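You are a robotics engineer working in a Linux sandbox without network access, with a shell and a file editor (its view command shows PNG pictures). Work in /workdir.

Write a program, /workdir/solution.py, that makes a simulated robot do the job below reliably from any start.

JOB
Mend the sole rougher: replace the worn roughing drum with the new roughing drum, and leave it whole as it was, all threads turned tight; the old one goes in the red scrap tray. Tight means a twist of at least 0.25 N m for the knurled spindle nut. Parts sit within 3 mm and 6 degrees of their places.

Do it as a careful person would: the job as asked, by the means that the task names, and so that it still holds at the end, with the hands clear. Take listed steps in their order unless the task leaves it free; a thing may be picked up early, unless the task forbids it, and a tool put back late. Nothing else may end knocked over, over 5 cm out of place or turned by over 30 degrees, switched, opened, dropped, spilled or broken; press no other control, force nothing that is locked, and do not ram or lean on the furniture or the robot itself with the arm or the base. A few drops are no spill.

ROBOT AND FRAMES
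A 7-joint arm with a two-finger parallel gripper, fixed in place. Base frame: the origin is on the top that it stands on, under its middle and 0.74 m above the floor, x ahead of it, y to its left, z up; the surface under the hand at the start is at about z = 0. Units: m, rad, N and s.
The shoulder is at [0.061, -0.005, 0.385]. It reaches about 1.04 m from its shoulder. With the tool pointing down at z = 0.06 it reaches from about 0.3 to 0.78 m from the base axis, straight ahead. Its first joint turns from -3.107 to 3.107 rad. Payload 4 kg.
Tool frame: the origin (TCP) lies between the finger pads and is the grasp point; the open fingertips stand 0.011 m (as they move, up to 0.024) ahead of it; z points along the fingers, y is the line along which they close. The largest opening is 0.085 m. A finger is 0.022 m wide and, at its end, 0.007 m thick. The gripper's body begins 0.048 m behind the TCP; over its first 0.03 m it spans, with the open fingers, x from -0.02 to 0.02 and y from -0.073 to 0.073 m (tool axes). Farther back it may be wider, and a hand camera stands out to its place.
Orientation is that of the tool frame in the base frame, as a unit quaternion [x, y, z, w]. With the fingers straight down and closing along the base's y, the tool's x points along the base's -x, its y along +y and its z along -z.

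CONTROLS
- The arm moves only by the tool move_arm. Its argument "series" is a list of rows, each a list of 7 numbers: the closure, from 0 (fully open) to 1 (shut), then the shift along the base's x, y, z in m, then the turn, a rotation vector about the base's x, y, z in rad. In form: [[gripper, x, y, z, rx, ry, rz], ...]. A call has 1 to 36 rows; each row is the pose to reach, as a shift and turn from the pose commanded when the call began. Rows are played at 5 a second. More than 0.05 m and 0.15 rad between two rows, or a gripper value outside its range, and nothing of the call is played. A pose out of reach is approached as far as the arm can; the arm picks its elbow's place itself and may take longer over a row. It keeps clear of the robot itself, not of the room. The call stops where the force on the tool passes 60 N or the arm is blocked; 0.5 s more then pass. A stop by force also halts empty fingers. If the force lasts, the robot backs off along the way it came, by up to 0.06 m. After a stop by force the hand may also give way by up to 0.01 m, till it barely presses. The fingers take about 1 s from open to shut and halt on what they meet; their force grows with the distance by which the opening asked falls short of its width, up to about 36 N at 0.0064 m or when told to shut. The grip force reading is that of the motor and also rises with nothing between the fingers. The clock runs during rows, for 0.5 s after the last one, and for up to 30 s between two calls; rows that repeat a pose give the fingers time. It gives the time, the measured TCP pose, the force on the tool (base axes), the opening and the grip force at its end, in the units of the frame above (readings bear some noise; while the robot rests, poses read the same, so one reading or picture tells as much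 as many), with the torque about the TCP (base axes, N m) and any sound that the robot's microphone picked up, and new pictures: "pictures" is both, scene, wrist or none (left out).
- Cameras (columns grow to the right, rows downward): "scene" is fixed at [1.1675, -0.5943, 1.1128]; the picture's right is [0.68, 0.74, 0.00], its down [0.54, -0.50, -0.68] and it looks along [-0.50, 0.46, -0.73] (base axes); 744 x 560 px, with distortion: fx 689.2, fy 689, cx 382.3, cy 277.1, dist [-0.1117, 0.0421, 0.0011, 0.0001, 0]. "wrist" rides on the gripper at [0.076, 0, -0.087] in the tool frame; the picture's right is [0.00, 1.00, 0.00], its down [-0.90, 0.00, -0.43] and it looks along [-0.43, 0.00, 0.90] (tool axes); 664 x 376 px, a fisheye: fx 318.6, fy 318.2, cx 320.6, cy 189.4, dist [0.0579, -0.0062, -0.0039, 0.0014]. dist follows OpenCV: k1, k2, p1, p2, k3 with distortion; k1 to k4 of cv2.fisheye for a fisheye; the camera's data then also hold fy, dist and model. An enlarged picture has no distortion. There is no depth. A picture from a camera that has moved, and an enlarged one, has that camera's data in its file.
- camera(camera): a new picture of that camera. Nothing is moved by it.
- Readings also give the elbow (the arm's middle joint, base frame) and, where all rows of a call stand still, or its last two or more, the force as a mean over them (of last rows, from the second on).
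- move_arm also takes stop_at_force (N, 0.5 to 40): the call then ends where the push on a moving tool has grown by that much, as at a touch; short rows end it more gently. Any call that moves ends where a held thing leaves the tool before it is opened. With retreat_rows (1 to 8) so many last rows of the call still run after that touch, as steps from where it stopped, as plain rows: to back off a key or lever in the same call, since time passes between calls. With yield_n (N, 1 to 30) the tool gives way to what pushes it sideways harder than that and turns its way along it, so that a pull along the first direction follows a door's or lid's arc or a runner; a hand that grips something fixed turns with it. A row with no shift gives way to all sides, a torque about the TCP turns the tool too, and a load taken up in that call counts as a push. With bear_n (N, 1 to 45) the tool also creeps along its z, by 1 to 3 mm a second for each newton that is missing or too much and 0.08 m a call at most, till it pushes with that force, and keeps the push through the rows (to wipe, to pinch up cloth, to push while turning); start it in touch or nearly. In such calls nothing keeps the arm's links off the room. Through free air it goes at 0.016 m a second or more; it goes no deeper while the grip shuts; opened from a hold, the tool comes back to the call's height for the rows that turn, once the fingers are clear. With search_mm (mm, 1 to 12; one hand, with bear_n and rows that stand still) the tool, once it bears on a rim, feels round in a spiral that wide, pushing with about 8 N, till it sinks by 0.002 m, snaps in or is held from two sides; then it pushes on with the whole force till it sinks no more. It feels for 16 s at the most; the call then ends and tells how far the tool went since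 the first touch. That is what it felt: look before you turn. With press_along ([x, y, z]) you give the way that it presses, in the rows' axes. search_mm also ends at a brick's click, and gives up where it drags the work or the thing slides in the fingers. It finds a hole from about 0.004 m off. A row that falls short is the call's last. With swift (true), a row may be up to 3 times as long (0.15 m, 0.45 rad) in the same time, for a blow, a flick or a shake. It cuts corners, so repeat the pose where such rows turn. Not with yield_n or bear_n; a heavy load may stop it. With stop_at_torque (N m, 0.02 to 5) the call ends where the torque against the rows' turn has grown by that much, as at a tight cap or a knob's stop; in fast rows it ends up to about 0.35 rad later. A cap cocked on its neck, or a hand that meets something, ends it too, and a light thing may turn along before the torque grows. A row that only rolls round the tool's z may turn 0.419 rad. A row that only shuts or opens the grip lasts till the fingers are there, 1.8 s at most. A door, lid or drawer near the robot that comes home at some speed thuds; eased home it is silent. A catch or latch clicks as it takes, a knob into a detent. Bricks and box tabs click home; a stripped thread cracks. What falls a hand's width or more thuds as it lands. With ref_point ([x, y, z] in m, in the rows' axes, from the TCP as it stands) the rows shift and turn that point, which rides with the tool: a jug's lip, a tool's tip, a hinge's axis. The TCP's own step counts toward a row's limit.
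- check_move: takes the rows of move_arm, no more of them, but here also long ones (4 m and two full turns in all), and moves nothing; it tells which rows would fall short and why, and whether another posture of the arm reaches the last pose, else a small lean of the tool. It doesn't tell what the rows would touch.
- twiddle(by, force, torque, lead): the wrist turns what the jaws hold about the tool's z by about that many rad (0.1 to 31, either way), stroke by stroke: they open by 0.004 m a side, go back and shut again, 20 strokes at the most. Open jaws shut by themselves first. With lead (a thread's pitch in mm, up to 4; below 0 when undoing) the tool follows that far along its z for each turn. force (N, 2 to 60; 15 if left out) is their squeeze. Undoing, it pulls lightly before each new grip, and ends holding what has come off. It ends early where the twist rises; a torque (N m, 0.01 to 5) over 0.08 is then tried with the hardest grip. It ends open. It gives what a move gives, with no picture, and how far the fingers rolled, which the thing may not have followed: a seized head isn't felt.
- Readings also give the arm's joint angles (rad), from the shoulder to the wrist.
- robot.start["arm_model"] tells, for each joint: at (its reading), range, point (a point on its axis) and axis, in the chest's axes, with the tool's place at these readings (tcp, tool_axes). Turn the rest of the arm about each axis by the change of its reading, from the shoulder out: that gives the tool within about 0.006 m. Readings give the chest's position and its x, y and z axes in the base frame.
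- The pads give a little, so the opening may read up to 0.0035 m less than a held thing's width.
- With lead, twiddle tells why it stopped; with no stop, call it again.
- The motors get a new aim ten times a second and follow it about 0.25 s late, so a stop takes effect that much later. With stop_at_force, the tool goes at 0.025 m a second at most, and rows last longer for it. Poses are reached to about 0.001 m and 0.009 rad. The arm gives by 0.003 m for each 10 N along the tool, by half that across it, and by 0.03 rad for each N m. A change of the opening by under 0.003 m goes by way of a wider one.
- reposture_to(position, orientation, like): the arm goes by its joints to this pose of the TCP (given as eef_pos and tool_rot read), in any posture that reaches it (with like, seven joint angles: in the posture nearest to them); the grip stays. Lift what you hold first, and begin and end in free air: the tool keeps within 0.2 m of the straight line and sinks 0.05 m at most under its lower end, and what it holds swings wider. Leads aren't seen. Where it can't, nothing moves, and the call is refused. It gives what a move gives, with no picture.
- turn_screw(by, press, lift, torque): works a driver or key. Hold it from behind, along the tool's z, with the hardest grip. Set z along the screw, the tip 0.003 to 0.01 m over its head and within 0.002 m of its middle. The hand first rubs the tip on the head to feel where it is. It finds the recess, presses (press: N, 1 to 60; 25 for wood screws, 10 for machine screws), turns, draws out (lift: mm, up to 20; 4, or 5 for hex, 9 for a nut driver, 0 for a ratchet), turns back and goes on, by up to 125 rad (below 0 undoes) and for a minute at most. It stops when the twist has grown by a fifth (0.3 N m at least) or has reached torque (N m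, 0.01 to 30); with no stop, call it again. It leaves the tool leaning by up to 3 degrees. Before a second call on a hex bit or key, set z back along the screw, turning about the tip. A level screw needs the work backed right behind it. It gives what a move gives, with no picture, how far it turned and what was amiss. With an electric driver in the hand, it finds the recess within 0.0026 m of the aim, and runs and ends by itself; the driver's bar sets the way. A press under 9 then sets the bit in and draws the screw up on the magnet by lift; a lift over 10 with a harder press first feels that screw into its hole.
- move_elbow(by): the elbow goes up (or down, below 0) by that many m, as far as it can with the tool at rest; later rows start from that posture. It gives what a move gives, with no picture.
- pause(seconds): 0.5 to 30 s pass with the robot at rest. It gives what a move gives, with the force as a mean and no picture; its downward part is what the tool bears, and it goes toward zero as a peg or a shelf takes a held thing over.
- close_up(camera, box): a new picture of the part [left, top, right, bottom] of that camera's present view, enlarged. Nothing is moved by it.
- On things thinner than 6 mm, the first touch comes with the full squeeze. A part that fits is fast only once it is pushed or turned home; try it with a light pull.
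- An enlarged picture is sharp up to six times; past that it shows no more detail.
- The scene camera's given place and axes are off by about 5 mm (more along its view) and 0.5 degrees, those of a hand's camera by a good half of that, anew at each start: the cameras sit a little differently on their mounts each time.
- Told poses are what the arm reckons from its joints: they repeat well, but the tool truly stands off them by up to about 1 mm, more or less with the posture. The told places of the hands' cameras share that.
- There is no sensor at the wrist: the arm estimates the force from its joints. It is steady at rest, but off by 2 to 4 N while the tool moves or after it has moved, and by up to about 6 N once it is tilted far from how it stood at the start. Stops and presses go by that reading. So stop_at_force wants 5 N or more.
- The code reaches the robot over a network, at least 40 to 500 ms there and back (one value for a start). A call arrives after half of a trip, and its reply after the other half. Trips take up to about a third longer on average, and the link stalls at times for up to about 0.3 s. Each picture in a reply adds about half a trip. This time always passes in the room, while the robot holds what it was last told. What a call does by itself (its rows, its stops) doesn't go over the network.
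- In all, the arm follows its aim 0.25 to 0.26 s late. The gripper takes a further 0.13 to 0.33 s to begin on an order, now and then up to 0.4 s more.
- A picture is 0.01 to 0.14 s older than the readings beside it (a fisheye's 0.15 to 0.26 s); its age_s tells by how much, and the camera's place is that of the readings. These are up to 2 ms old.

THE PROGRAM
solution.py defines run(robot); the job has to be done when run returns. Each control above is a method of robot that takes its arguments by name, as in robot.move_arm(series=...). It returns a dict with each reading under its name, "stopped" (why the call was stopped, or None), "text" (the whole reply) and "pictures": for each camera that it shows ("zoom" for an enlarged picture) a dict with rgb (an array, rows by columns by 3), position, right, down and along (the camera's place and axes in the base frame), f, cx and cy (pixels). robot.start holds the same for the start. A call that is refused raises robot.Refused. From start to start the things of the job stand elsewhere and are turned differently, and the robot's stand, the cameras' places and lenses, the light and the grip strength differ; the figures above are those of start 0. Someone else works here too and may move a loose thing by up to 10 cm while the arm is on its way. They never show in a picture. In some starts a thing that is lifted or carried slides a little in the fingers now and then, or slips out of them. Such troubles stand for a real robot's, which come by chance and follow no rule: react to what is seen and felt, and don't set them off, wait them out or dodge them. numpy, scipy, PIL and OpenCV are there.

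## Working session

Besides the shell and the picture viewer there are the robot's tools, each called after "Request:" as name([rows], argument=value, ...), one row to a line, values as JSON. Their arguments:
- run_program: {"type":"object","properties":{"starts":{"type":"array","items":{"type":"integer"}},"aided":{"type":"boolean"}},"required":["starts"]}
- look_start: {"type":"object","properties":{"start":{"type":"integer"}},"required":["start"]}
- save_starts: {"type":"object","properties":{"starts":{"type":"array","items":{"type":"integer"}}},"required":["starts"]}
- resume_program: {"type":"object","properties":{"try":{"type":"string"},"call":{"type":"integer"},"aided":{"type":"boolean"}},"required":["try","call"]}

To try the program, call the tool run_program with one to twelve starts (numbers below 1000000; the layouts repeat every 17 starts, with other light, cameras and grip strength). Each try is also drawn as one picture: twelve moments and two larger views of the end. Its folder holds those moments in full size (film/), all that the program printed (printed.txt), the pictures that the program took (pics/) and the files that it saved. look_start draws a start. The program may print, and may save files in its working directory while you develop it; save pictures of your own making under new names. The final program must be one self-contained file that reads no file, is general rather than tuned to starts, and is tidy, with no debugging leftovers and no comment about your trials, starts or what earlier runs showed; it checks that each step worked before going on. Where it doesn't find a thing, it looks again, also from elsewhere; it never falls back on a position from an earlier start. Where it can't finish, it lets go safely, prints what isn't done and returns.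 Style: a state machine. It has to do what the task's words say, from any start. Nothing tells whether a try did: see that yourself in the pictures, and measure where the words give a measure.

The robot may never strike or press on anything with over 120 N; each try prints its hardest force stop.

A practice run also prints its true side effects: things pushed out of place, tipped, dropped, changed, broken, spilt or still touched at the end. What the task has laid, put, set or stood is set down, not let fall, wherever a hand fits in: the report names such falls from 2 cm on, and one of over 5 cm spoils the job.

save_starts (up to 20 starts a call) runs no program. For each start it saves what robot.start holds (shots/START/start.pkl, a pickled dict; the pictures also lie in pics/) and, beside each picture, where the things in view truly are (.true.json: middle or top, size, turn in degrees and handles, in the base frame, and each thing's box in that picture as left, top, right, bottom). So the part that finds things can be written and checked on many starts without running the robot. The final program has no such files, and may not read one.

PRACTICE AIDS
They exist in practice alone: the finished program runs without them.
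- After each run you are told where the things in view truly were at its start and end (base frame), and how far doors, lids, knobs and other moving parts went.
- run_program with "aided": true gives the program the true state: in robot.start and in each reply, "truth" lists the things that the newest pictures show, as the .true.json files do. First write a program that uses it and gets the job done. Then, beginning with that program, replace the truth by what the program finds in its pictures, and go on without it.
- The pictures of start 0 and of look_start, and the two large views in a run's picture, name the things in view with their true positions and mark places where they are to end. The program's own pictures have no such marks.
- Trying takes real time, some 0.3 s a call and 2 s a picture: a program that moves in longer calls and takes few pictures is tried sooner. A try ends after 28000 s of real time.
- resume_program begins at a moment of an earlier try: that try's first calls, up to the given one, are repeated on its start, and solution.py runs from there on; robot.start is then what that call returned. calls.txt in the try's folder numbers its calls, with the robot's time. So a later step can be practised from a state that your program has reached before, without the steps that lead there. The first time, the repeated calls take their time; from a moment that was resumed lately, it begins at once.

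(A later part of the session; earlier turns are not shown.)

```bash
cd /workdir && cat dev/e_job.py
```

```text
# ---------------------------------------------------------------- the parts and how they are held

Hold = collections.namedtuple("Hold", "centre width floor headings")
Grasp = collections.namedtuple("Grasp", "cost tool pose hold")
ALL_ROUND = np.arange(24) * np.pi / 12
SQUEEZE = 0.0055
PITCH, THREAD_START = 1.75, 0.138
SNUG, FIRM = 0.35, 1.2  # twists at which screwing stops; the fingers slip on the nut before the second one
TILT_RANGE = (-0.8, 1.05)


@dataclasses.dataclass(eq=False)
class Part:
    name: str
    shape: Shape
    seat: float  # height of its foot on the machine
    holds: list  # the usual one first; the fingertips keep above a hold's floor
    period: float = 0.0  # the least turn about its axis after which it looks the same; 0 for a round part
    tilt: float = 0.0  # the hand's usual tilt, which keeps the palm off the spindle
    reversible: bool = False


guard = Part("guard", GUARD, GUARD_SEAT, [Hold((0, 0.012, 0.137), 0.014, 0.130, (0, np.pi)),
                                         Hold((0, 0.012, 0.137), 0.042, 0.130, (np.pi / 2, -np.pi / 2))], 2 * np.pi)
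nut = Part("spindle nut", NUT, 0.128, [Hold((0, 0, 0.011), 0.036, 0.003, ALL_ROUND)], np.pi / 5)
flange = Part("clamp flange", FLANGE, 0.116, [Hold((0, 0, 0.006), 0.0405, 0.002, ALL_ROUND)], reversible=True)
brush = Part("brass brush", BRUSH, 0.092, [Hold((0, 0, 0.018), 0.0343, 0.0135, ALL_ROUND),
                                           Hold((0, 0, 0.006), 0.070, 0.002, ALL_ROUND)])
spacer = Part("spacer", SPACER, 0.078, [Hold((0, 0, 0.007), 0.0285, 0.002, ALL_ROUND)], reversible=True)
worn_drum, new_drum = (
    Part(name, shape, 0.042, [Hold((0, 0, 0.018), 0.0507, 0.005, ALL_ROUND)], tilt=0.61, reversible=True)
    for name, shape in (("worn drum", WORN_DRUM), ("new drum", NEW_DRUM)))

ASIDE, IN_TRAY, SEATED = "laid aside", "put in the scrap tray", "fitted to the machine"
STACK = [spacer, brush, flange, nut, guard]
STEPS = [*((part, ASIDE) for part in STACK[::-1]), (worn_drum, IN_TRAY), *((part, SEATED) for part in [new_drum, *STACK])]

LEVEL = (0.01, 0.01, 0.001, 0, 0, 0.15)
LOOSE = (0.01, 0.01, 0.01, 0.15, 0.15, 0.15)
GRIPPED = (0.001, 0.001, 0.002, 0.015, 0.015, 0.1)
SEEN, GLIMPSED = 0.42, 0.33


def hand_on(hold, heading, tilt):
    """The tool's pose in the frame of a part that it grips."""
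    tool = frame(hold.centre) @ backed(hand_pose((0, 0, 0), heading, tilt), fingertip(hold.width) - hold.width / 7)
    return raised(tool, hold.floor - lowest_fingertip(tool, hold)) if abs(tilt) < 1.1 else tool


def lowest_fingertip(tool, hold):
    corners = [(x, y, fingertip(hold.width)) for x in (-0.011, 0.011) for y in (-hold.width / 2, hold.width / 2)]
    return apply(tool, corners)[:, 2].min()


def bottom_of(part, pose):
    return apply(pose, part.shape.points)[:, 2].min()


def turned_over(part, pose):
    return pose @ frame(part.shape.middle, (np.pi, 0, 0)) @ frame(-part.shape.middle)


def swivelled(pose, pivot, turn):
    return frame(pivot, turn) @ frame(-pivot) @ pose


def stances(part, leans, level):
    """The ways in which a part may rest on a level, at some leans of its axis, with its middle over the origin."""
    poses = []
    for lean in leans:
        if part.reversible and lean > np.pi / 2:
            continue
        steep = abs(np.sin(lean)) < 0.01
        rolls = np.arange(8) * np.pi / 4 if part is guard and not steep else [0]
        period = part.period if steep else np.pi if part.reversible and lean == np.pi / 2 else 2 * np.pi
        for turn, roll in itertools.product(turns_of(part.shape, period), rolls):
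            pose = turn @ frame(turn=(0, lean, 0)) @ upright(0, 0, 0, roll) @ frame(-part.shape.middle)
            poses.append(raised(pose, level - bottom_of(part, pose)))
    return poses


# ---------------------------------------------------------------- the job

class State(enum.Enum):
    SURVEY, CHOOSE, APPROACH, GRASP, UNSCREW, LIFT, CARRY, LOWER, SCREW, RELEASE, HUNT, GIVE_UP, FINISH, DONE = range(14)


class Mending:
    """The state machine: each state is the method of its name, and gives the next state."""

    def __init__(self, robot):
        self.arm = Arm(robot)
        self.steps = list(STEPS)
        self.machine = self.tray = self.leaflet = None
        self.scene_shift = np.eye(4)
        self.spots = self.room = None  # places on the table, and how much bare table lies round each
        self.places = {}  # where each part was last seen or put
        self.grip = self.held = None  # the chosen grasp, and the part's pose in the tool frame while it is held
        self.goal = self.setting = None  # where the held part is going, and the pose that it is to have there
        self.failures = []  # tool poses that did not work in this step
        self.troubles, self.tight, self.fallen = 0, False, False

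    @property
    def part(self):
        return self.steps[0][0]

    def run(self):
        state = State.SURVEY
        while state is not State.DONE:
            try:
                state = getattr(self, state.name.lower())()
            except (Setback, self.arm.robot.Refused) as setback:
                state = self.recover(state, setback)

    def recover(self, state, setback):
        print(f"{state.name.lower()} ({self.part.name if self.steps else 'end'}): {setback}")
        self.troubles += 1
        if state in (State.GIVE_UP, State.FINISH):
            return State.FINISH if state is State.GIVE_UP else State.DONE
        if isinstance(setback, Dropped):
            self.places[self.part], self.held, self.fallen = self.arm.tool @ self.held, None, True
        if self.troubles > 10:
            return State.GIVE_UP
        if state is State.SURVEY:
            return State.SURVEY
        return State.HUNT if self.held is None else State.LIFT

    # ------------------------------------------------------------ what is where

    def bodies(self, without=None):
        fixed = [(BASE, self.machine), (SPINDLE, self.machine), (WALLS, self.machine), (ROBOT_STAND, np.eye(4)),
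                 (TRAY_WALLS, self.tray), (LEAFLET_STAND, self.leaflet)]
        loose = [(part.shape, pose) for part, pose in self.places.items() if part is not without]
        return [(shape, pose) for shape, pose in fixed + loose if pose is not None]

    def on_axis(self, pose):
        return apart(pose, self.machine) < 0.005 and pose[2, 3] > 0.025 and lean_of(pose) < 0.3

    def achieved(self, part, goal):
        pose = self.places[part]
        if goal == IN_TRAY:
            middle = apply(inverse(self.tray) @ pose, part.shape.middle)
            return np.abs(middle[:2]).max() < 0.045 and middle[2] < 0.036
        if goal == ASIDE:
            return lean_of(pose) < 0.1 and pose[2, 3] < 0.003 and self.room_at(pose[None, :3, 3], part)[0] > -0.025
        seat = raised(self.machine, part.seat)
        turned = abs(wrap(yaw_of(pose) - yaw_of(seat))) if part is guard else 0
        return (np.linalg.norm(pose[:3, 3] - seat[:3, 3]) < 0.003 and max(lean_of(pose), turned) < 0.07
                and (self.tight or part is not nut))

    def room_at(self, spots, part):
        """By how much the part, stood on each spot, would leave more room than the fingers need."""
        others = [body for body in self.bodies(part) if body[0] is not GUARD] + [(TRAY, self.tray)]
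        room = distance_to(others, spots * (1, 1, 0) + 0.003 * UP)
        if part is not guard and guard in self.places:
            room = np.minimum(room, np.linalg.norm(spots[:, :2] - self.places[guard][:2, 3], axis=1) - 0.09)
        return room - self.footprint(part)

    @staticmethod
    def footprint(part):
        return 0.085 if part is guard else part.shape.points[:, 0].max() + 0.03

    def parking_spots(self, part):
        """Free places on the table in easy reach, the best first; the tall guard keeps away from the work."""
        room = np.minimum(self.room - self.footprint(part), self.room_at(self.spots, part))
        reach = np.linalg.norm(self.spots[:, :2] - SHOULDER[:2], axis=1)
        way = np.linalg.norm(self.spots[:, :2] - self.machine[:2, 3], axis=1)
        merit = 10 * np.minimum(room, 0.015) + np.minimum(self.room, 0.09)
        merit -= 10 * np.maximum(0, np.maximum(0.37 - reach, reach - 0.62))
        if part is guard:
            work = [np.linalg.norm(self.spots[:, :2] - pose[:2, 3], axis=1) for pose in (self.tray, self.places[new_drum])]
            merit += 0.5 * np.minimum(np.min(work, 0), 0.2) - 0.3 * np.abs(way - 0.3)
        else:
            merit -= 0.3 * way
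        for _ in range(10):
            spot = self.spots[merit.argmax()]
            merit[np.linalg.norm(self.spots - spot, axis=1) < 0.04] = -np.inf
            yield frame(spot)

    def map_table(self, views):
        """Finds the bare table round the machine."""
        x, y = np.meshgrid(np.arange(-0.45, 0.45, 0.01), np.arange(-0.32, 0.2, 0.01))
        cells = apply(self.machine, np.column_stack([x.ravel(), y.ravel(), np.zeros(x.size)]))
        votes = np.zeros(x.size)
        for view in views:
            pixels = view.project(cells)
            seen = look_up(view.open, pixels) * ~hidden_by(self.bodies(), view.pose[:3, 3], cells)
            votes += seen * (3.0 * (look_up(view.colours, pixels) >> list(COLOURS).index("table") & 1) - 2)
        bare = np.pad((votes > 0).reshape(x.shape), 1).astype(np.uint8)
        self.spots, self.room = cells, 0.01 * cv2.distanceTransform(bare, cv2.DIST_L2, 5)[1:-1, 1:-1].ravel()

    # ------------------------------------------------------------ looking

    def travel(self, target):
        load = np.zeros((0, 3)) if self.held is None else apply(self.held, self.part.shape.points[::5])
        self.arm.travel(target, [(TABLE, np.eye(4)), *self.bodies()], load)

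    def look_over(self, position, height, roll, cameras="wrist"):
        """A picture from above a place, or from as near to it as the arm can come in the clear."""
        way = position[:2] - SHOULDER[:2]
        above = SHOULDER[:2] + way * np.clip(np.linalg.norm(way), 0.28, 0.64) / np.linalg.norm(way)
        tool = hand_pose((*above, height), azimuth(position) + roll)
        while gaps([tool], hand_spheres(WIDEST), self.bodies()).min() < 0.04 and tool[2, 3] < 0.38:
            tool = raised(tool, 0.02)
        self.travel(tool)
        return self.arm.look(cameras)

    def scene_view(self):
        view = self.arm.view("scene")
        view.pose = self.scene_shift @ view.pose
        return view

    def look_about(self, first):
        """Pictures from above one place on the bench after another, beginning with the given one."""
        if self.machine is None:
            way = first[:2] - SHOULDER[:2]
            places = [np.r_[SHOULDER[:2] + reach * way / np.linalg.norm(way), 0] for reach in (0.3, 0.55)]
        else:
            grid = apply(self.machine, list(itertools.product((-0.36, -0.12, 0.12, 0.36), (-0.15, 0.1), [0])))
            reach = np.linalg.norm((grid - SHOULDER)[:, :2], axis=1)
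            places = sorted(grid[(reach > 0.2) & (reach < 0.8)], key=lambda place: np.linalg.norm(place - first))
        for place in [first, *places]:
            views = [self.look_over(place, 0.38, -1.2), self.look_over(place, 0.38, 1.2, "both")]
            yield place, views + [self.scene_view()]

    def find_machine(self):
        def batches():
            yield [self.arm.view(camera) for camera in ("scene", "wrist") if camera in self.arm.reading["pictures"]]
            yield from (views for _, views in self.look_about(self.arm.aim[:3, 3]))

        for views in batches():
            sighting = best_of(search(MACHINE, [view], turns_of(MACHINE), SHOULDER, 0.85, LEVEL) for view in views)
            if sighting.rating > SEEN:
                return sighting.pose
        raise Setback("the machine is nowhere to be seen")

    def calibrate(self, views):
        """Finds the machine's exact pose together with the error of the wrist camera's mount."""
        stance = upright(0, 0, 0, yaw_of(self.machine))
        seeming = [search(MACHINE, [view], [stance], self.machine[:3, 3], 0.02, LEVEL) for view in views]
        if min(sighting.rating for sighting in seeming) < 0.25:
            raise Setback("the machine does not show from all sides")
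        places = np.array([sighting.pose[:3, 3] * (1, 1, 0) for sighting in seeming])
        axes = np.array([np.hstack([np.eye(3), -view.pose[:3, :3]]) for view in views])
        solved = np.linalg.solve(np.einsum("vij,vik->jk", axes, axes) + np.diag([0, 0, 9, 0.1, 0.1, 0.1]),
                                 np.einsum("vij,vi->j", axes, places))
        for view in views:
            view.pose = view.pose @ frame(solved[3:])
        start = upright(*solved[:2], 0, yaw_of(seeming[0].pose))
        sighting = fit(MACHINE, start, views, (0.003, 0.003, 0.0003, 0, 0, 0.03), (),
                       (0.004,) * 3 + (0.006,) * 3, (6, 5, 4, 3, 2, 2))
        if sighting.rating < SEEN:
            raise Setback("the views of the machine do not agree")
        for view in views:
            view.pose = view.pose @ sighting.mount
        self.machine, self.arm.mount = sighting.pose, self.arm.mount @ frame(solved[3:]) @ sighting.mount

    def find_on_table(self, name, shape, turns, views, around):
        """Looks for a standing thing in the given pictures, and then from elsewhere."""
        others = [body for body in self.bodies() if body[0] is not TRAY_WALLS or shape is not TRAY]
        for place, views in itertools.chain([(around, views)], self.look_about(around)):
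            for batch in [views, *([view] for view in views)]:
                sighting = search(shape, batch, turns, place, 0.55, LEVEL, others)
                if sighting.rating > SEEN:
                    return sighting.pose
        raise Setback(f"the {name} is nowhere to be seen")

    def sight(self, view):
        """Looks for the part where it is believed to be, or as far from there as someone may have pushed it."""
        part, pose = self.part, self.places[self.part]
        standing, threaded = lean_of(pose) < 0.01, self.on_axis(pose)
        turns = turns_of(part.shape, part.period if standing and not (threaded and part is guard) else 0)
        stance = shifted(pose, -pose[:3, 3] * (1, 1, 0))
        doubt = (0.001, 0.001, 0.004, 0.02, 0.02, 0.15) if threaded else LEVEL if standing else np.divide(LOOSE, 4)
        if threaded:
            return best_of(fit(part.shape, pose @ turn, [view], doubt, self.bodies(part)) for turn in turns)
        for extent in (0.01, 0.13):
            sighting = search(part.shape, [view], [turn @ stance for turn in turns], pose[:3, 3], extent, doubt,
                              self.bodies(part))
            if sighting.rating > 0.65:
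                break
        return sighting

    def measure_held(self, view):
        """Finds how the part sits between the fingers now, as it may have slid down or swivelled; tells if it shows."""
        part, tool, centre = self.part, self.arm.tool, self.grip.hold.centre
< truncated lines 289-370 >
...    part, pose = self.part, self.places[self.part]
        for hold, extra, sign in itertools.product(part.holds, (0, 0.3, 0.6), (1, -1)):
            tilt, onward = sign * (part.tilt + extra), 0.0
            for heading in hold.headings:
                grip = hand_on(hold, heading, tilt)
                if (self.steps[0][1] != ASIDE or part is guard) and (part is guard or heading == 0):
                    best = self.best_setting(self.destination(), hold, lambda setting: setting @ grip)
                    onward = 6.0 if best is None else best.cost
                cost = 3 * (hold is not part.holds[0]) + 4 * extra + 2 * (tilt < 0) + onward
                yield Grasp(cost + 4 * abs(tilt - np.clip(tilt, *TILT_RANGE)), pose @ grip, pose, hold)

    def askew_grasps(self):
        """The ways to grip a part that is not upright, best such that it can be set down erect."""
        part, seen = self.part, self.places[self.part]
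        poses = [seen, turned_over(part, seen)] if part.reversible else [seen]
        for pose, hold, tilt in itertools.product(poses, part.holds, np.arange(-2.6, 1.1, 0.1)):
            for heading in hold.headings:
                tool = pose @ hand_on(hold, heading, tilt)
                if tool[2, 2] < -0.25 and tool[2, 0] > -0.2 and abs(tool[2, 1]) < 0.7:
                    tool = raised(tool, max(0.0, bottom_of(part, pose) + 0.0015 - lowest_fingertip(tool, hold)))
                    cost = 4 * abs(tilt - np.clip(tilt, *TILT_RANGE)) + 3 * abs(tool[2, 1]) + 0.5 * abs(tilt)
                    unsuited = part is brush and (hold is part.holds[0]) == (abs(tilt) > 1.1)
                    yield Grasp(cost + 20 * unsuited, tool, pose, hold)

    def plan_grasp(self):
        pose = self.places[self.part]
        options = self.upright_grasps() if lean_of(pose) < 0.3 else self.askew_grasps()
        self.grip = self.cheapest(options, self.opening_for(self.part.holds[0]), self.hover_height(pose))
        if self.grip is None:
            raise Setback("it cannot be reached")

    def placing(self, setting):
        """The tool's pose that gives the held part its setting, or comes as near to that as the hand can tilt."""
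        tool = setting @ inverse(self.held)
        tilt = np.arctan2(tool[2, 0], -tool[2, 2])
        screwing = self.part is nut and self.goal == SEATED
        if screwing or tilt != np.clip(tilt, *TILT_RANGE):
            tool = hand_pose((0, 0, 0), heading_of(tool), 0 if screwing else np.clip(tilt, *TILT_RANGE))
            pose = tool @ self.held
            tool = shifted(tool, setting[:3, 3] - (*pose[:2, 3], bottom_of(self.part, pose)))
        return raised(tool, max(0.0, 0.0005 - lowest_fingertip(tool, self.grip.hold)))

    def plan_setting(self):
        """Chooses where and at which turn the held part goes down, and gives the tool's pose for that."""
        part, goal = self.steps[0]
        grip = inverse(self.grip.pose) @ self.grip.tool
        tilt = np.arccos(np.clip(-grip[2, 2], -1, 1))
        fit_for_goal = self.grip.hold is part.holds[0] and lean_of(self.grip.pose) < 0.3
        fit_for_goal &= part is not nut or (tilt < 0.1 and lean_of(frame(turn=(np.pi, 0, 0)) @ self.held) < 0.12)
        choices = [(goal, self.destination())] if goal != ASIDE and fit_for_goal else []
        for self.goal, place in choices + [(ASIDE, spot) for spot in self.parking_spots(part)]:
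            best = self.best_setting(place, self.grip.hold, self.placing)
            if best is not None:
                self.setting = best.pose
                return best.tool
        raise Setback("there is no place to put it")

    def hover_height(self, place):
        """How far over its place a part has to be before it may move sideways."""
        return SPINDLE_TOP + 0.032 - place[2, 3] if apart(place, self.machine) < 0.06 else 0.055

    # ------------------------------------------------------------ the states

    def survey(self):
        self.machine, self.places = None, {}
        self.machine = self.find_machine()
        self.places = {guard: raised(self.machine, guard.seat)}
        middle = self.machine[:3, 3]
        tour = ((0.38, -np.pi / 2), (0.26, -np.pi / 2), (0.26, 0), (0.26, np.pi / 2), (0.38, np.pi / 2), (0.38, 0))
        views = [self.look_over(middle, height, roll, "both" if k == 5 else "wrist") for k, (height, roll) in enumerate(tour)]
        self.calibrate(views)
        self.places = {part: raised(self.machine, part.seat) for part in [worn_drum, *STACK]}
        wide = [views[0], *views[4:]]
        stance = upright(0, 0, 0, yaw_of(self.machine))
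        seeming = search(MACHINE, [self.arm.view("scene")], [stance], middle, 0.03, LEVEL)
        if seeming.rating > SEEN:
            self.scene_shift = self.machine @ inverse(seeming.pose)
            wide.append(self.scene_view())
        behind = apply(self.machine, (0, 0.25, 0))
        leaflet = search(LEAFLET, wide, [upright(0, 0, 0, yaw) @ stance for yaw in np.arange(-0.56, 0.6, 0.07)],
                         behind, 0.35, LEVEL, self.bodies())
        self.leaflet = leaflet.pose if leaflet.rating > 0.25 else None
        self.tray = self.find_on_table("scrap tray", TRAY, turns_of(TRAY, np.pi / 2), wide, middle)
        self.places[new_drum] = self.find_on_table(new_drum.name, NEW_DRUM, [np.eye(4)], wide, middle)
        self.map_table(views)
        return State.CHOOSE

    def choose(self):
        while self.steps and self.achieved(*self.steps[0]) and not (self.fallen and self.steps[0][1] != ASIDE):
            self.steps.pop(0)
            self.troubles, self.failures, self.fallen = 0, [], False
        return State.APPROACH if self.steps else State.FINISH

    def approach(self):
        """Comes down on a loose part in two stages and looks at each, as it may be moved meanwhile."""
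        part, self.fallen = self.part, False
        for _ in range(5):
            self.plan_grasp()
            self.arm.width = self.opening_for(self.grip.hold)
            if self.on_axis(self.places[part]):
                self.travel(backed(self.grip.tool, 0.04 + max(0.0, SPINDLE_TOP - self.grip.tool[2, 3])))
                return State.GRASP
            self.travel(backed(self.grip.tool, 0.12))
            if self.home_in(0.12, 0.01) and self.home_in(0.04, 0.004):
                return State.GRASP
            self.arm.line(backed(self.grip.tool, 0.12))
        raise Setback("it does not keep still")

    def home_in(self, distance, tolerance):
        """Looks from a distance behind the grasp; corrects that if the part is near where it was, and tells if it is."""
        part = self.part
        self.arm.line(backed(self.grip.tool, distance))
        believed, sighting = self.places[part], self.sight(self.arm.look())
        if sighting.rating < SEEN:
            raise Setback("it is not where it was")
        self.places[part] = found = self.settled(sighting.pose)
        change = found @ inverse(believed)
        if part is not guard:
            pivot, moved = (apply(pose, part.shape.middle) for pose in (believed, found))
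            change = shifted(swivelled(np.eye(4), pivot, np.cross(believed[:3, 2], found[:3, 2])), moved - pivot)
        if apart(found, believed) > tolerance or np.linalg.norm(turn_between(np.eye(4), change)) > 0.2:
            return False
        self.grip = self.grip._replace(tool=change @ self.grip.tool, pose=change @ self.grip.pose)
        return True

    @staticmethod
    def opening_for(hold):
        return min(WIDEST, hold.width + 0.018)

    def grasp(self):
        tool, hold = self.grip.tool, self.grip.hold
        self.arm.line(backed(tool, 0.03))
        if self.arm.press_to(tool, 8) and np.linalg.norm((self.arm.aim - tool)[:3, 3]) > 0.002:
            self.failures.append(tool)
            raise Setback("the fingers have met something")
        if self.part is nut and self.on_axis(self.grip.pose):
            return State.UNSCREW
        return self.close_on(hold.width - SQUEEZE, inverse(tool) @ self.grip.pose)

    def close_on(self, width, held):
        self.arm.set_fingers(width)
        if abs(self.arm.reading["opening"] - self.grip.hold.width) > 0.004:
            self.failures.append(self.grip.tool)
            raise Setback("the fingers have not closed on it")
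        self.arm.held_width, self.held = self.grip.hold.width, held
        del self.places[self.part]
        return State.LIFT

    def unscrew(self):
        self.tight, options = False, {}
        for _ in range(5):
            why = self.arm.twiddle(by=-25, force=20, lead=-0.85 * PITCH, **options)
            if "come off" in why:
                return self.close_on(self.grip.hold.width - 0.0072, inverse(self.grip.tool) @ self.grip.pose)
            options = {"torque": 1.5} if why else {}
        raise Setback("it does not come off")

    def lift(self):
        pose = self.arm.aim @ self.held
        foot = frame((*pose[:2, 3], bottom_of(self.part, pose)))
        rise = self.hover_height(foot) if foot[2, 3] < SPINDLE_TOP + 0.03 else 0.0
        self.arm.line(raised(self.arm.aim, rise), 0.015)
        return State.CARRY

    def carry(self):
        """Takes the part over its place, and looks at how it is held and, at the tray, where that now stands."""
        for _ in range(5):
            tool = self.plan_setting()
            if self.goal != IN_TRAY:
                self.travel(raised(tool, self.hover_height(self.setting)))
                self.measure_held(self.arm.look())
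                if np.linalg.norm(turn_between(tool, self.placing(self.setting))) < 0.08:
                    return State.LOWER
                continue
            self.travel(raised(tool, 0.14))
            for height in (0.14, 0.06):
                self.arm.line(raised(self.placing(self.setting), height))
                view = self.arm.look()
                self.measure_held(view)
                before, self.tray = self.tray, self.sight_tray(view)
                self.setting[:2, 3] = self.tray[:2, 3]
                if apart(before, self.tray) > 0.01:
                    break
            else:
                return State.LOWER
        raise Setback("the tray does not keep still")

    def sight_tray(self, view):
        turns, around = turns_of(TRAY, np.pi / 2), self.tray[:3, 3]
        others = [body for body in self.bodies() if body[0] is not TRAY_WALLS]
        sighting = search(TRAY, [view], turns, around, 0.13, LEVEL, [*others, (self.part.shape, self.arm.tool @ self.held)])
        return sighting.pose if sighting.rating > SEEN else self.find_on_table("scrap tray", TRAY, turns, [], around)

    def lower(self):
        """Lowers the part till it rests, and makes sure that it has come all the way down."""
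        part, fitting = self.part, self.goal == SEATED
        rest = THREAD_START if part is nut and fitting else self.setting[2, 3]
        tool = raised(self.placing(self.setting), rest - self.setting[2, 3])
        self.arm.line(raised(tool, 0.015 + (SPINDLE_TOP - rest if fitting else 0)))
        for _ in range(4):
            if not self.arm.press_to(raised(tool, -0.009), 12 if fitting else 8):
                break
            short = self.arm.aim[2, 3] - tool[2, 3]
            if short > 0.0025 and self.measure_held(self.arm.look()) > GLIMPSED:
                short = bottom_of(part, self.arm.tool @ self.held) - rest
            if short < (0.003 if fitting else 0.008):
                return State.SCREW if part is nut and fitting else State.RELEASE
            if not fitting:
                break
            self.arm.feel_down()
            tool = shifted(tool, (self.arm.aim - tool)[:3, 3] * (1, 1, 0))
        self.failures.append(tool)
        raise Setback("it has not come to rest in its place")

    def screw(self):
        start, why = self.arm.aim[2, 3], ""
        self.held, self.arm.held_width, self.places[nut] = None, None, self.setting
        while not why and start - self.arm.aim[2, 3] < SPINDLE_TOP - nut.seat + 0.002:
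            why = self.arm.twiddle(by=25, force=30, lead=PITCH, torque=SNUG)
        self.tight = "torque asked for" in why and start - self.arm.aim[2, 3] > 0.005
        if self.tight:
            self.arm.twiddle(by=2, force=60, torque=FIRM)
        return State.RELEASE

    def release(self):
        """Lets go, backs off and looks at where the part has come to lie."""
        part = self.part
        toppling = self.held is not None and lean_of(self.arm.aim @ self.held) > 0.3
        self.places[part], self.held = self.setting, None
        self.arm.set_fingers(self.grip.hold.width + 0.014)
        self.arm.line(backed(self.arm.aim, 0.07), 0.015)
        if toppling:
            return State.HUNT
        sighting = self.sight(self.arm.look())
        if sighting.rating < SEEN:
            raise Setback("it is not seen where it was put")
        self.places[part] = self.settled(sighting.pose) if self.goal != IN_TRAY else sighting.pose
        if self.goal == self.steps[0][1] and not self.achieved(*self.steps[0]):
            raise Setback("it does not sit as it should")
        return State.CHOOSE

    def hunt(self):
        """Looks for a part whose place is in doubt: from high above, and then from close by and from two sides."""
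        part = self.part
        self.arm.set_fingers(max(self.arm.width, self.arm.reading["opening"] + 0.012))
        self.arm.rise(min(0.3, self.arm.aim[2, 3] + 0.07))
        lost = self.places[part][:3, 3]
        self.places[part] = frame(lost * (1, 1, 0)) if part is guard else self.places[part]
        self.arm.width = WIDEST
        for place, views in self.look_about(lost):
            rough = self.find_fallen(views, place, 0.3)
            if rough.rating < 0.3:
                continue
            self.places[part], middle = rough.pose, apply(rough.pose, part.shape.middle)
            views = [self.look_over(middle, middle[2] + part.shape.radius + 0.09, roll) for roll in (1.3, 0, -1.3)]
            exact = self.find_fallen(views, middle, 0.015, [rough.pose])
            if exact.rating > SEEN:
                self.places[part] = self.settled(exact.pose)
                return State.CHOOSE
        print(f"The {part.name} is nowhere to be seen.")
        return State.GIVE_UP

    def give_up(self):
        """Sets down whatever is still held."""
        if self.held is not None:
            self.steps.insert(0, (self.part, ASIDE))
            try:
                for state in (self.lift, self.carry, self.lower, self.release):
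                    state()
            finally:
                self.steps.pop(0)
        return State.FINISH

    def finish(self):
        for part, goal in self.steps:
            print(f"Not done: the {part.name} is not {goal}.")
        if not self.steps:
            print("The sole rougher is mended.")
        self.arm.set_fingers(max(self.arm.width, self.arm.reading["opening"] + 0.012))
        self.arm.rise(0.34)
        return State.DONE


def run(robot):
    Mending(robot).run()
```

```bash
cd /workdir && sed -n 283,375p dev/e_job.py
```

```text
                break
        return sighting

    def measure_held(self, view):
        """Finds how the part sits between the fingers now, as it may have slid down or swivelled; tells if it shows."""
        part, tool, centre = self.part, self.arm.tool, self.grip.hold.centre
        before, hinge = tool @ self.held, tool[:3, 1]

        def likelihood(sighting):
            change = np.r_[apply(sighting[1], centre) - apply(before, centre), turn_between(before, sighting[1]) @ hinge]
            return sighting[0] - 0.015 * np.sum((change / (0.003, 0.003, 0.01, 0.1)) ** 2)

        changes = itertools.product(turns_of(part.shape, part.period if part is nut else 0),
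                                    np.linspace(-0.12, 0.12, 7 if part is guard else 3), np.linspace(-0.012, 0.004, 5))
        guesses = [raised(swivelled(before @ turn, apply(before, centre), by * hinge), rise) for turn, by, rise in changes]
        scans = sorted((view.scan(part.shape, pose, 0.0005 * tool[:3, :2].T) for pose in guesses), key=likelihood)
        poses = [before, *(pose for _, pose in scans[-6:])]
        best = max((fit(part.shape, pose, [view], GRIPPED, self.bodies()) for pose in poses), key=likelihood)
        if best.rating > GLIMPSED:
            self.held = inverse(tool) @ best.pose
        return best.rating

    def find_fallen(self, views, around, extent, guesses=()):
        """Looks for the part in any position: on the table, in the tray, on the machine's base, or on the spindle."""
        part, machine = self.part, self.machine[:3, 3]
        stacked = [bottom_of(other, pose) + 2 * other.shape.middle[2] for other, pose in self.places.items()
                   if other not in (part, guard) and self.on_axis(pose)]
        levels = [(0.0, around, extent), (0.015, self.tray[:3, 3], 0.06), (BLOCK_TOP, machine, 0.1),
                  *((level, machine, 0.03) for level in (max(stacked, default=new_drum.seat), SPINDLE_TOP))]
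        levels = [(level, *min((around, extent), region, key=lambda square: square[1])) for level, *region in levels
                  if np.abs(region[0] - around)[:2].max() < extent + region[1]]
        found = [fit(part.shape, pose, views, LOOSE, self.bodies(part), reaches=(9, 6, 4, 3, 2, 2)) for pose in guesses]
        for leans in ((0, np.pi / 2, np.pi), np.radians((25, 55, 125, 155))):
            found += [search(part.shape, views, stances(part, leans, level), *region, LOOSE, self.bodies(part))
                      for level, *region in levels]
            if best_of(found).rating > 0.7:
                break
        return best_of(found)

    def settled(self, pose):
        """The pose, stood exactly upright on the table or centred on the spindle if it nearly is so."""
        part = self.part
        if part.reversible and lean_of(pose) > np.pi / 2:
            pose = turned_over(part, pose)
        if lean_of(pose) < 0.12 and abs(pose[2, 3]) < 0.004:
            return upright(*pose[:2, 3], 0, yaw_of(pose))
        if self.on_axis(pose) and part is not guard:
            return upright(*self.machine[:2, 3], pose[2, 3], yaw_of(pose))
        return pose

    # ------------------------------------------------------------ planning

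    def cheapest(self, options, opening, lift):
        """The grasp with the least cost, once reach, nearness to other things and earlier failures count in."""
        spheres, bodies, rated = hand_spheres(opening), self.bodies(self.part), []
        for option in options:
            tool = option.tool
            cost = option.cost + max(strain(pose) for pose in (tool, backed(tool, 0.12), raised(tool, lift)))
            cost += sum(2 for pose in self.failures if apart(pose, tool) < 0.02
                        and np.linalg.norm(turn_between(pose, tool)) < 0.3)
            if cost < np.inf and gaps([tool], spheres, [(TABLE, np.eye(4))]).min() > -0.001:
                rated.append(option._replace(cost=cost))
        best = None
        for option in sorted(rated, key=lambda option: option.cost):
            if best is not None and option.cost > best.cost:
                break
            sweep = [move(option.tool, by) for move in (backed, raised) for by in (0, 0.015, 0.035, 0.06, 0.09, 0.12)]
            gap = gaps(sweep, spheres, bodies)
            cost = option.cost + 1500 * (np.maximum(0, 0.015 - gap) ** 2).sum()
            if gap.min() > -0.003 and (best is None or cost < best.cost):
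                best = option._replace(cost=cost)
        return best

    def destination(self):
        part, goal = self.steps[0]
        return raised(self.tray, TRAY_FLOOR) if goal == IN_TRAY else raised(self.machine, part.seat)

    def best_setting(self, place, hold, tool_for):
        """The easiest turn at which to set the part on a place; tool_for gives the tool's pose for a pose of the part."""
        keyed = self.part is guard
        yaws = [0] if keyed and self.on_axis(place) else wrap(ALL_ROUND)
        settings = [upright(*place[:3, 3], yaw_of(self.machine) + yaw) for yaw in yaws]
        options = [Grasp(keyed * abs(yaw), tool_for(setting), setting, hold) for yaw, setting in zip(yaws, settings)]
        return self.cheapest(options, hold.width + 0.014, self.hover_height(place))

    def upright_grasps(self):
        """The ways to grip the standing part, at a cost that counts in how well they serve at its destination."""
        part, pose = self.part, self.places[self.part]
        for hold, extra, sign in itertools.product(part.holds, (0, 0.3, 0.6), (1, -1)):
            tilt, onward = sign * (part.tilt + extra), 0.0
            for heading in hold.headings:
                grip = hand_on(hold, heading, tilt)
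                if (self.steps[0][1] != ASIDE or part is guard) and (part is guard or heading == 0):
```

```bash
cd /workdir && cat dev/c_sight.py dev/d_arm.py
```

```text
# ---------------------------------------------------------------- seeing

def look_up(image, pixels):
    columns, rows = (np.clip(pixels[..., k] + 0.5, 0, image.shape[1 - k] - 1).astype(int) for k in (0, 1))
    return image[rows, columns]


class View:
    """One picture with its camera; a picture from the wrist also knows where the fingers hide things."""

    def __init__(self, picture, tool=None, opening=None, mount=np.eye(4)):
        self.lens, self.pose, self.grains = picture, frame(picture["position"]), {}
        axes = np.column_stack([picture[name] for name in ("right", "down", "along")])
        self.pose[:3, :3] = Rotation.from_matrix(axes).as_matrix()
        self.pose = self.pose @ mount
        image = cv2.GaussianBlur(np.asarray(picture["rgb"], np.float32), (0, 0), 0.6)
        self.slopes = [cv2.Scharr(image, -1, *axis) / 32 for axis in ((1, 0), (0, 1))]
        self.open = np.zeros(image.shape[:2], np.uint8)
        self.open[3:-3, 3:-3] = 1
        if tool is not None:
            self.mask_fingers(tool, opening)
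        shades = cv2.cvtColor(cv2.GaussianBlur(image, (0, 0), 0.8) / 255, cv2.COLOR_RGB2HSV).clip(0, (360, 1, 1))
        shades[..., 0] = (shades[..., 0] + 30) % 360 - 30
        self.colours = sum((cv2.inRange(shades, *np.transpose(ranges)) & self.open).astype(int) << bit
                           for bit, ranges in enumerate(COLOURS.values()))

    def mask_fingers(self, tool, opening):
        half, tip = opening / 2, fingertip(opening)
        for sign in (-1, 1):
            for box in (((-0.012, 0.012), (half - 0.0005, half + 0.009), (tip - 0.040, tip + 0.001)),
                        ((-0.016, 0.016), (half + 0.004, half + 0.018), (tip - 0.050, tip - 0.014)),
                        ((-0.022, 0.022), (half / 2 - 0.005, half / 2 + 0.055), (-0.060, tip - 0.040))):
                corners = np.array(list(itertools.product(*box))) * (1, sign, 1)
                hull = cv2.convexHull(self.project(apply(tool, corners)).round().astype(np.int32))
                cv2.fillConvexPoly(self.open, hull, 0)

    def project(self, points, mount=np.eye(4)):
        local = apply(inverse(self.pose @ mount), points)
        depth = np.maximum(local[..., 2], 1e-4)
        x, y = local[..., 0] / depth, local[..., 1] / depth
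        square, k = x * x + y * y, self.lens["dist"]
        if self.lens["model"] == "fisheye":
            radius = np.sqrt(square) + 1e-9
            angle = np.arctan(radius)
            scale = angle * np.polyval([*k[::-1], 1], angle * angle) / radius
            x, y = x * scale, y * scale
        else:
            square = np.minimum(square, 1.0)
            scale = np.polyval([k[4], k[1], k[0], 1], square)
            x, y = (x * scale + 2 * k[2] * x * y + k[3] * (square + 2 * x * x),
                    y * scale + 2 * k[3] * x * y + k[2] * (square + 2 * y * y))
        return np.stack([self.lens["f"] * x + self.lens["cx"], self.lens["fy"] * y + self.lens["cy"]], -1)

    def grain(self, blur):
        """The direction of the picture's edges, as a complex number at twice the angle of their normal."""
        if blur not in self.grains:
            dx, dy = self.slopes
            xx, xy, yy = (cv2.GaussianBlur((a * b).sum(-1) * self.open, (0, 0), blur)
                          for a, b in ((dx, dx), (dx, dy), (dy, dy)))
            self.grains[blur] = (xx - yy + 2j * xy) / (xx + yy + 60 / blur) * self.open
        return self.grains[blur]

    def scan(self, shape, pose, steps):
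        """Tries the pose on a grid spanned by two steps; gives the best agreement of edges and colours, and where."""
        grid = np.array(list(itertools.product(range(-SCAN, SCAN + 1), repeat=2)))

        def pixels(points):
            at = self.project(apply(pose, points) + np.vstack([np.zeros(3), steps])[:, None])
            return at[0] + np.tensordot(grid, at[1:] - at[0], 1)

        eye = apply(inverse(pose), self.pose[:3, 3])
        patches, colours = shape.patches_facing(eye)
        colour = (look_up(self.colours, pixels(patches)) >> colours & 1).mean(1) if len(patches) else np.ones(1)
        if colour.max() < 0.3:
            return 0.0, pose
        edges = shape.edges_facing(eye)
        edges = edges[::len(edges) // 120 + 1]
        edges = edges[~shape.hides(eye, edges[:, 0])]
        at, ahead = (self.project(apply(pose, edges[:, 0] + share * edges[:, 1])) for share in (0, 1e-4))
        direction = np.exp(-2j * np.angle((ahead - at) @ (1, 1j)))
        stride = np.linalg.norm(steps[0]) * self.lens["f"] / np.linalg.norm(eye - shape.middle)
        grain = look_up(self.grain(float(np.clip(round(0.7 * stride) / 2, 1, 4))), pixels(edges[:, 0]))
        score = -(grain * direction).real.mean(1) * np.minimum(0.3 + colour, 1)
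        return score.max(), shifted(pose, grid[score.argmax()] @ steps)

    def match(self, shape, pose, others, reach, mount):
        """For the shape's visible edge samples: the sample, its normal in the picture, the nearest edge, its merit."""
        edges = shape.edges_facing(apply(inverse(pose), self.pose[:3, 3]))
        world = apply(pose, edges[:, 0])
        pixels = self.project(world, mount)
        along = self.project(world + 1e-4 * edges[:, 1] @ pose[:3, :3].T, mount) - pixels
        length = np.linalg.norm(along, axis=1)
        seen = (look_up(self.open, pixels) > 0) & (length > 0.25 * np.median(length))
        seen[seen] = ~hidden_by([(shape, pose), *others], self.pose[:3, 3], world[seen])
        if not seen.any():
            return np.zeros((0, 3)), np.zeros((0, 2)), np.zeros((0, 2)), np.zeros(0)
        pixels, along = pixels[seen], along[seen] / length[seen, None]
        normals = along[:, ::-1] * (1, -1)
        steps = np.arange(-reach - 0.5, reach + 0.75, 0.5)
        probes = (pixels[:, None] + steps[:, None] * normals[:, None]).astype(np.float32)
        slopes = np.stack([cv2.remap(slope, probes, None, cv2.INTER_CUBIC) for slope in self.slopes], -1)
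        across, askew = ((np.einsum("nsck,nk->nsc", slopes, way) ** 2).sum(-1) for way in (normals, along))
        strength = np.sqrt(np.maximum(across - 2 * askew, 0))
        before, middle, after = strength[:, :-2], strength[:, 1:-1], strength[:, 2:]
        merit = (middle >= before) * (middle > after) * middle / (middle + 8) * look_up(self.open, probes[:, 1:-1])
        best = np.argmax(merit * np.exp(-(steps[1:-1] / reach) ** 2), 1)
        before, middle, after, merit = (rows[np.arange(len(best)), best] for rows in (before, middle, after, merit))
        offsets = steps[1:-1][best] + np.clip((after - before) / (4 * (2 * middle - before - after) + 1e-6), -0.5, 0.5)
        return edges[seen, 0], normals, pixels + offsets[:, None] * normals, merit

    def colour_share(self, shape, pose, others):
        """How well the least fitting of the shape's colours shows where it should."""
        patches, colours = shape.patches_facing(apply(inverse(pose), self.pose[:3, 3]))
        world = apply(pose, patches)
        seen = look_up(self.open, self.project(world)) > 0
        seen &= ~hidden_by([(shape, pose), *others], self.pose[:3, 3], world)
        hits = look_up(self.colours, self.project(world)) >> colours & 1
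        shares = [hits[seen & (colours == bit)] for bit in set(colours)]
        return min([share.mean() for share in shares if len(share) > 2], default=0.5)


SCAN = 7
Sighting = collections.namedtuple("Sighting", "rating pose mount")


def fit(shape, pose, views, doubt, others=(), mount_doubt=(0,) * 6, reaches=(5, 3, 2, 2)):
    """Pulls a shape's edges onto those in the views. The doubts are those of the pose, along and about the
    shape's own axes, and of the camera's mount. The rating tells how much of the shape was then seen."""
    doubt = np.r_[doubt, mount_doubt]
    free, change = np.flatnonzero(doubt), np.zeros(12)

    def changed(change):
        return (pose @ frame(shape.middle + change[:3], change[3:6]) @ frame(-shape.middle),
                frame(change[6:9], change[9:]))

    def misses(change):
        moved, mount = changed(change)
        return np.concatenate([((view.project(apply(moved, points), mount) - found) * normals).sum(1)
                               for view, (points, normals, found, _) in zip(views, matches)])

    for reach in reaches:
        moved, mount = changed(change)
        matches = [view.match(shape, moved, others, reach, mount) for view in views]
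        merit = np.concatenate([match[3] for match in matches])
        if len(merit) < 20:
            return Sighting(0.0, pose, np.eye(4))
        miss, step = misses(change), np.zeros(len(free))
        slope = np.column_stack([(misses(change + 1e-6 * np.eye(12)[k]) - miss) / 1e-6 for k in free])
        for _ in range(6):
            weight = merit / (1 + ((miss + slope @ step) / (0.4 * reach)) ** 2) ** 2
            step = -np.linalg.solve((slope.T * weight) @ slope + np.diag(doubt[free] ** -2.0),
                                    (slope.T * weight) @ miss + change[free] / doubt[free] ** 2)
        change[free] += step
    moved, mount = changed(change)
    met = np.minimum(2.5 * merit, 1) * np.exp(-(miss + slope @ step) ** 2)
    seen = np.array([len(match[3]) for match in matches])
    due = np.array([len(shape.edges_facing(apply(inverse(moved), view.pose[:3, 3]))) for view in views])
    colour = np.average([view.colour_share(shape, moved, others) for view in views], weights=seen)
    edges = met.sum() / max(seen.sum(), 0.45 * due.max())
    return Sighting(edges * min(0.2 + 1.3 * colour, 1), moved, mount)


def best_of(sightings):
    return max(sightings, key=lambda sighting: sighting.rating, default=Sighting(0.0, None, None))


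def scan_step(shape):
    return np.clip(shape.radius / 12, 0.0015, 0.008)


def turns_of(shape, period=2 * np.pi):
    """Turns about the vertical, so close that a scan at one of them meets the shape's edges."""
    count = max(1, int(np.ceil(period * shape.radius / (2.5 * scan_step(shape)))))
    return [upright(0, 0, 0, period * k / count) for k in range(count)]


def search(shape, views, stances, around, extent, doubt, others=()):
    """The best sighting of a shape in one of some stances (poses over the origin) within a level square."""
    step = scan_step(shape)
    count = int(np.ceil(extent / ((2 * SCAN + 1) * step) - 0.5))
    cells = np.array(list(itertools.product(range(-count, count + 1), repeat=2))) * (2 * SCAN + 1) * step + around[:2]
    middles = np.column_stack([cells, np.full(len(cells), apply(stances[0], shape.middle)[2])])
    core = shape.middle + 0.7 * (shape.points[::5] - shape.middle)
    scans = []
    for view in views:
        gaps = cv2.distanceTransform(1 - (view.colours >> shape.colours[-1] & 1).astype(np.uint8), cv2.DIST_L2, 3)
        size = (SCAN * step + shape.radius / 2) * view.lens["f"] / np.linalg.norm(middles - view.pose[:3, 3], axis=1)
        pixels = view.project(middles)
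        inside = ((pixels > -size[:, None]) & (pixels < np.add(view.open.shape[::-1], size[:, None]))).all(1)
        scans += [view.scan(shape, shifted(stance, (*cell, 0)), step * np.eye(3)[:2])
                  for cell in cells[inside & (look_up(gaps, pixels) < size)] for stance in stances]
    ranked = (pose for score, pose in sorted(scans, key=lambda scan: -scan[0]) if score > 0.1)
    vacant = (pose for pose in ranked if not others or np.mean(distance_to(others, apply(pose, core)) < 0) < 0.3)
    return best_of(fit(shape, pose, views, doubt, others) for pose in itertools.islice(vacant, 6 * len(views) + 2))


# ---------------------------------------------------------------- the arm

SHOULDER = np.array([0.06, 0.0, 0.385])
UPPER_ARM, FOREARM, HAND = 0.4208, 0.3144, 0.3095
WIDEST = 0.085
HALF_TURN = frame(turn=(0, 0, np.pi))


class Setback(Exception):
    """A move or a look did not come out as planned."""


class Hindered(Setback):
    """The arm cannot get to a pose."""


class Dropped(Setback):
    """The held part has left the fingers."""


def azimuth(position):
    return np.arctan2(position[1] - SHOULDER[1], position[0] - SHOULDER[0])


def forearm_axes(joints):
    return frame(turn=(0, 0, joints[0])) @ frame(turn=(0, joints[1] + joints[3], 0))


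def joints_for(tool):
    """The posture with the elbow straight above the line from shoulder to wrist."""
    wrist = tool[:3, 3] - HAND * tool[:3, 2] - SHOULDER
    bend = np.arccos(np.clip((wrist @ wrist - UPPER_ARM ** 2 - FOREARM ** 2) / (2 * UPPER_ARM * FOREARM), -1, 1))
    pitch = (np.arctan2(np.hypot(*wrist[:2]), wrist[2])
             - np.arctan2(FOREARM * np.sin(bend), UPPER_ARM + FOREARM * np.cos(bend)))
    joints = np.array([np.arctan2(wrist[1], wrist[0]), pitch, 0, bend, 0, 0, 0])
    hand = (inverse(forearm_axes(joints)) @ tool @ HALF_TURN)[:3, :3]
    sign = 1 if hand[0, 2] >= 0 else -1
    joints[4:] = (-np.arctan2(sign * hand[1, 2], sign * hand[0, 2]), sign * np.arccos(np.clip(hand[2, 2], -1, 1)),
                  -np.arctan2(sign * hand[2, 1], -sign * hand[2, 0]))
    return joints


def tool_at(joints):
    elbow = frame(SHOULDER, (0, 0, joints[0])) @ frame(turn=(0, joints[1], 0)) @ frame(UPPER_ARM * UP)
    wrist = frame(elbow[:3, 3]) @ forearm_axes(joints) @ frame(FOREARM * UP, -joints[4] * UP)
    return wrist @ frame(turn=(0, joints[5], 0)) @ frame(HAND * UP, -joints[6] * UP) @ HALF_TURN


def slack(joints):
    """How far the posture keeps from the ends of the joints' travel."""
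    return min(2.9 - abs(joints[0]), joints[3] - 0.2, 2.5 - joints[3], 1.98 - abs(joints[5]), 2.7 - abs(joints[6]))


def strain(tool):
    """What a pose costs the arm: a rolled, straight or overbent wrist, and joints near their ends."""
    joints = joints_for(tool)
    if slack(joints) < 0:
        return np.inf
    straight = max(0.0, 0.3 - joints[5])
    return (0.15 + straight) * abs(joints[6]) + 2 * straight + 5 * max(0.0, 0.2 - slack(joints))


def hand_spheres(opening):
    """Spheres (x, y, z, radius) in the tool frame that cover fingers, palm, cameras and wrist."""
    tip, half = fingertip(opening), opening / 2
    side = [(x, half + 0.004, tip - back, 0.0045) for x in (-0.007, 0.007) for back in (0.004, 0.014, 0.024, 0.034)]
    side += [(0, half + 0.008, tip - 0.025, 0.009), (0, half + 0.013, tip - 0.045, 0.014),
             (0, half / 2 + 0.032, -0.045, 0.015), (0, 0.053, -0.068, 0.021), (0, 0.025, -0.068, 0.021),
             (0.055, 0.03, -0.155, 0.025), (-0.046, 0.008, -0.105, 0.018), (-0.046, 0.008, -0.125, 0.018)]
    middle = [(0, 0, -0.068, 0.02), (0.083, 0, -0.107, 0.025), *((0, 0, -z, 0.045) for z in np.arange(0.12, 0.33, 0.04))]
    return np.vstack([side, np.multiply(side, (1, -1, 1, 1)), middle])


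def gaps(tools, spheres, bodies):
    """For each sphere, the least gap that it keeps from the bodies over all the tool poses."""
    return (distance_to(bodies, np.array([apply(tool, spheres[:, :3]) for tool in tools])) - spheres[:, 3]).min(0)


def backed(tool, by):
    return tool @ frame(-by * UP)


def steps_between(start, end, stride):
    count = np.ceil(max(1, np.linalg.norm(end[:3, 3] - start[:3, 3]) / stride,
                        np.linalg.norm(turn_between(start, end)) / 0.13))
    return [blend(start, end, k / count) for k in range(1, int(count) + 1)]


class Arm:
    """Moves the tool to absolute poses, and notices when it falls short or loses what it holds."""

    def __init__(self, robot):
        self.robot, self.reading = robot, robot.start
        self.aim, self.width, self.mount = self.tool, WIDEST, np.eye(4)
        self.held_width = None

    @property
    def tool(self):
        return frame(self.reading["eef_pos"], Rotation.from_quat(self.reading["tool_rot"]).as_rotvec())

    def view(self, camera="wrist"):
        picture = self.reading["pictures"][camera]
        return View(picture, self.tool, self.reading["opening"], self.mount) if camera == "wrist" else View(picture)

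    def order(self, control, **arguments):
        """Calls a control of the robot; gives why it stopped."""
        self.reading = getattr(self.robot, control)(**arguments)
        stopped = self.reading["stopped"] or ""
        if self.held_width and ("left the tool" in stopped or self.reading["opening"] < self.held_width - 0.004):
            self.aim, self.held_width = self.tool, None
            raise Dropped("it has left the fingers")
        return "" if "left the tool" in stopped else stopped

    def rows(self, poses):
        return np.array([[1 - self.width / WIDEST, *(pose - self.aim)[:3, 3], *turn_between(self.aim, pose)]
                         for pose in poses]).tolist()

    def play(self, poses, **options):
        """Goes through the poses; tells whether a touch that was asked for ended the move."""
        for first in range(0, len(poses), 20):
            part = poses[first:first + 20]
            stopped = self.order("move_arm", series=self.rows(part), **options)
            if "as much as was asked" in stopped:
                way = (part[-1] - self.aim)[:3, 3]
                self.aim = blend(self.aim, part[-1], (self.tool - self.aim)[:3, 3] @ way / (way @ way))
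                return True
            if stopped or "out of reach" in self.reading["text"]:
                self.aim = self.tool
                raise Hindered(stopped or "a pose is out of reach")
            if self.reading["stopped"]:
                self.aim = self.tool
                return self.play(poses[first + int(np.argmin([apart(pose, self.aim) for pose in part])):], **options)
            self.aim = blend(part[-1], self.tool, 0 if "stop_at_force" in options else 0.3)
        return False

    def line(self, target, stride=0.03):
        self.play(steps_between(self.aim, target, stride))

    def press_to(self, target, force):
        """Creeps towards the target till the tool stops twice at one place; tells whether it met anything."""
        last = None
        for _ in range(8):
            if not self.play(steps_between(self.aim, target, 0.005), stop_at_force=force):
                return False
            here = self.aim[:3, 3]
            if np.linalg.norm(target[:3, 3] - here) < 0.011 or last is not None and np.linalg.norm(here - last) < 0.001:
                break
            last = here
        return True

    def feel_down(self):
        """Bears on what stops the held part and feels round for the way on."""
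        self.order("move_arm", series=self.rows([self.aim] * 3), bear_n=12, search_mm=5, press_along=[0, 0, -1])
        self.aim = self.tool

    def set_fingers(self, width):
        self.width, self.held_width = float(np.clip(width, 0, WIDEST)), None
        self.play([self.aim] * 3)

    def look(self, cameras="wrist"):
        self.play([self.aim] * 2, pictures=cameras)
        return self.view()

    def twiddle(self, **options):
        stopped = self.order("twiddle", **options)
        self.aim = self.tool
        return stopped

    def rise(self, height):
        """Goes straight up to a height, or as far towards it as the arm can."""
        if self.aim[2, 3] < height:
            with contextlib.suppress(Hindered):
                self.line(raised(self.aim, height - self.aim[2, 3]), 0.02)

    def unwind(self, height):
        """Rises into free air and takes the plain posture there."""
        self.rise(height)
        bearing = azimuth(self.aim[:3, 3])
        home = hand_pose((*(SHOULDER[:2] + 0.42 * np.array([np.cos(bearing), np.sin(bearing)])), height), bearing)
        stopped = self.order("reposture_to", position=home[:3, 3].tolist(), like=joints_for(home).tolist(),
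                             orientation=Rotation.from_matrix(home[:3, :3]).as_quat().tolist())
        self.aim = self.tool if stopped else home

    def route(self, target, spheres, bodies):
        """Up, across by the joints, and down to the target: the lowest such way that keeps clear of the bodies."""
        angles = self.reading["joint angles"]
        lifts = (0, 0.03, 0.06, 0.1, 0.15, 0.2, 0.26, 0.33)
        for first, last in sorted(itertools.product(lifts, repeat=2), key=sum):
            tops = raised(self.aim, first), raised(target, last)
            start, end = map(joints_for, tops)
            start[6] += 2 * np.pi * round((angles[4] + angles[6] - start[4] - start[6]) / (2 * np.pi))
            if slack(end) < 0 or (first and not 0.2 < start[3] < 2.5):
                continue
            knots = [tool_at(start + share * (end - start)) for share in np.linspace(0, 1, 9)]
            length = sum(np.linalg.norm(b[:3, 3] - a[:3, 3]) for a, b in zip(knots, knots[1:]))
            turn = sum(np.linalg.norm(turn_between(a, b)) for a, b in zip(knots, knots[1:]))
            shares = np.linspace(0, 1, int(max(length / 0.032, turn / 0.12)) + 2)
            across = [tops[0], *(tool_at(start + share * (end - start)) for share in shares[1:-1]), tops[1]]
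            if gaps(across, spheres, bodies).min() > 0.02:
                corners = [self.aim, *across, target]
                return [pose for a, b in zip(corners, corners[1:]) if not np.allclose(a, b, atol=1e-5)
                        for pose in steps_between(a, b, 0.04)]
        raise Hindered("there is no clear way")

    def travel(self, target, bodies, load=np.zeros((0, 3))):
        """Takes the hand, with a load given as points in the tool frame, to a pose in free air."""
        spheres = np.vstack([hand_spheres(max(self.width, self.reading["opening"])), np.pad(load, ((0, 0), (0, 1)))])
        height = 0.38 + load[:, 2].max(initial=0)
        angles = self.reading["joint angles"]
        if not self.held_width and (abs(angles[2]) > 1.2 or abs(angles[4]) > 1.9):
            self.unwind(height)
        try:
            self.play(self.route(target, spheres, bodies))
        except Hindered:
            self.unwind(height)
            self.play(self.route(target, spheres, bodies))
```

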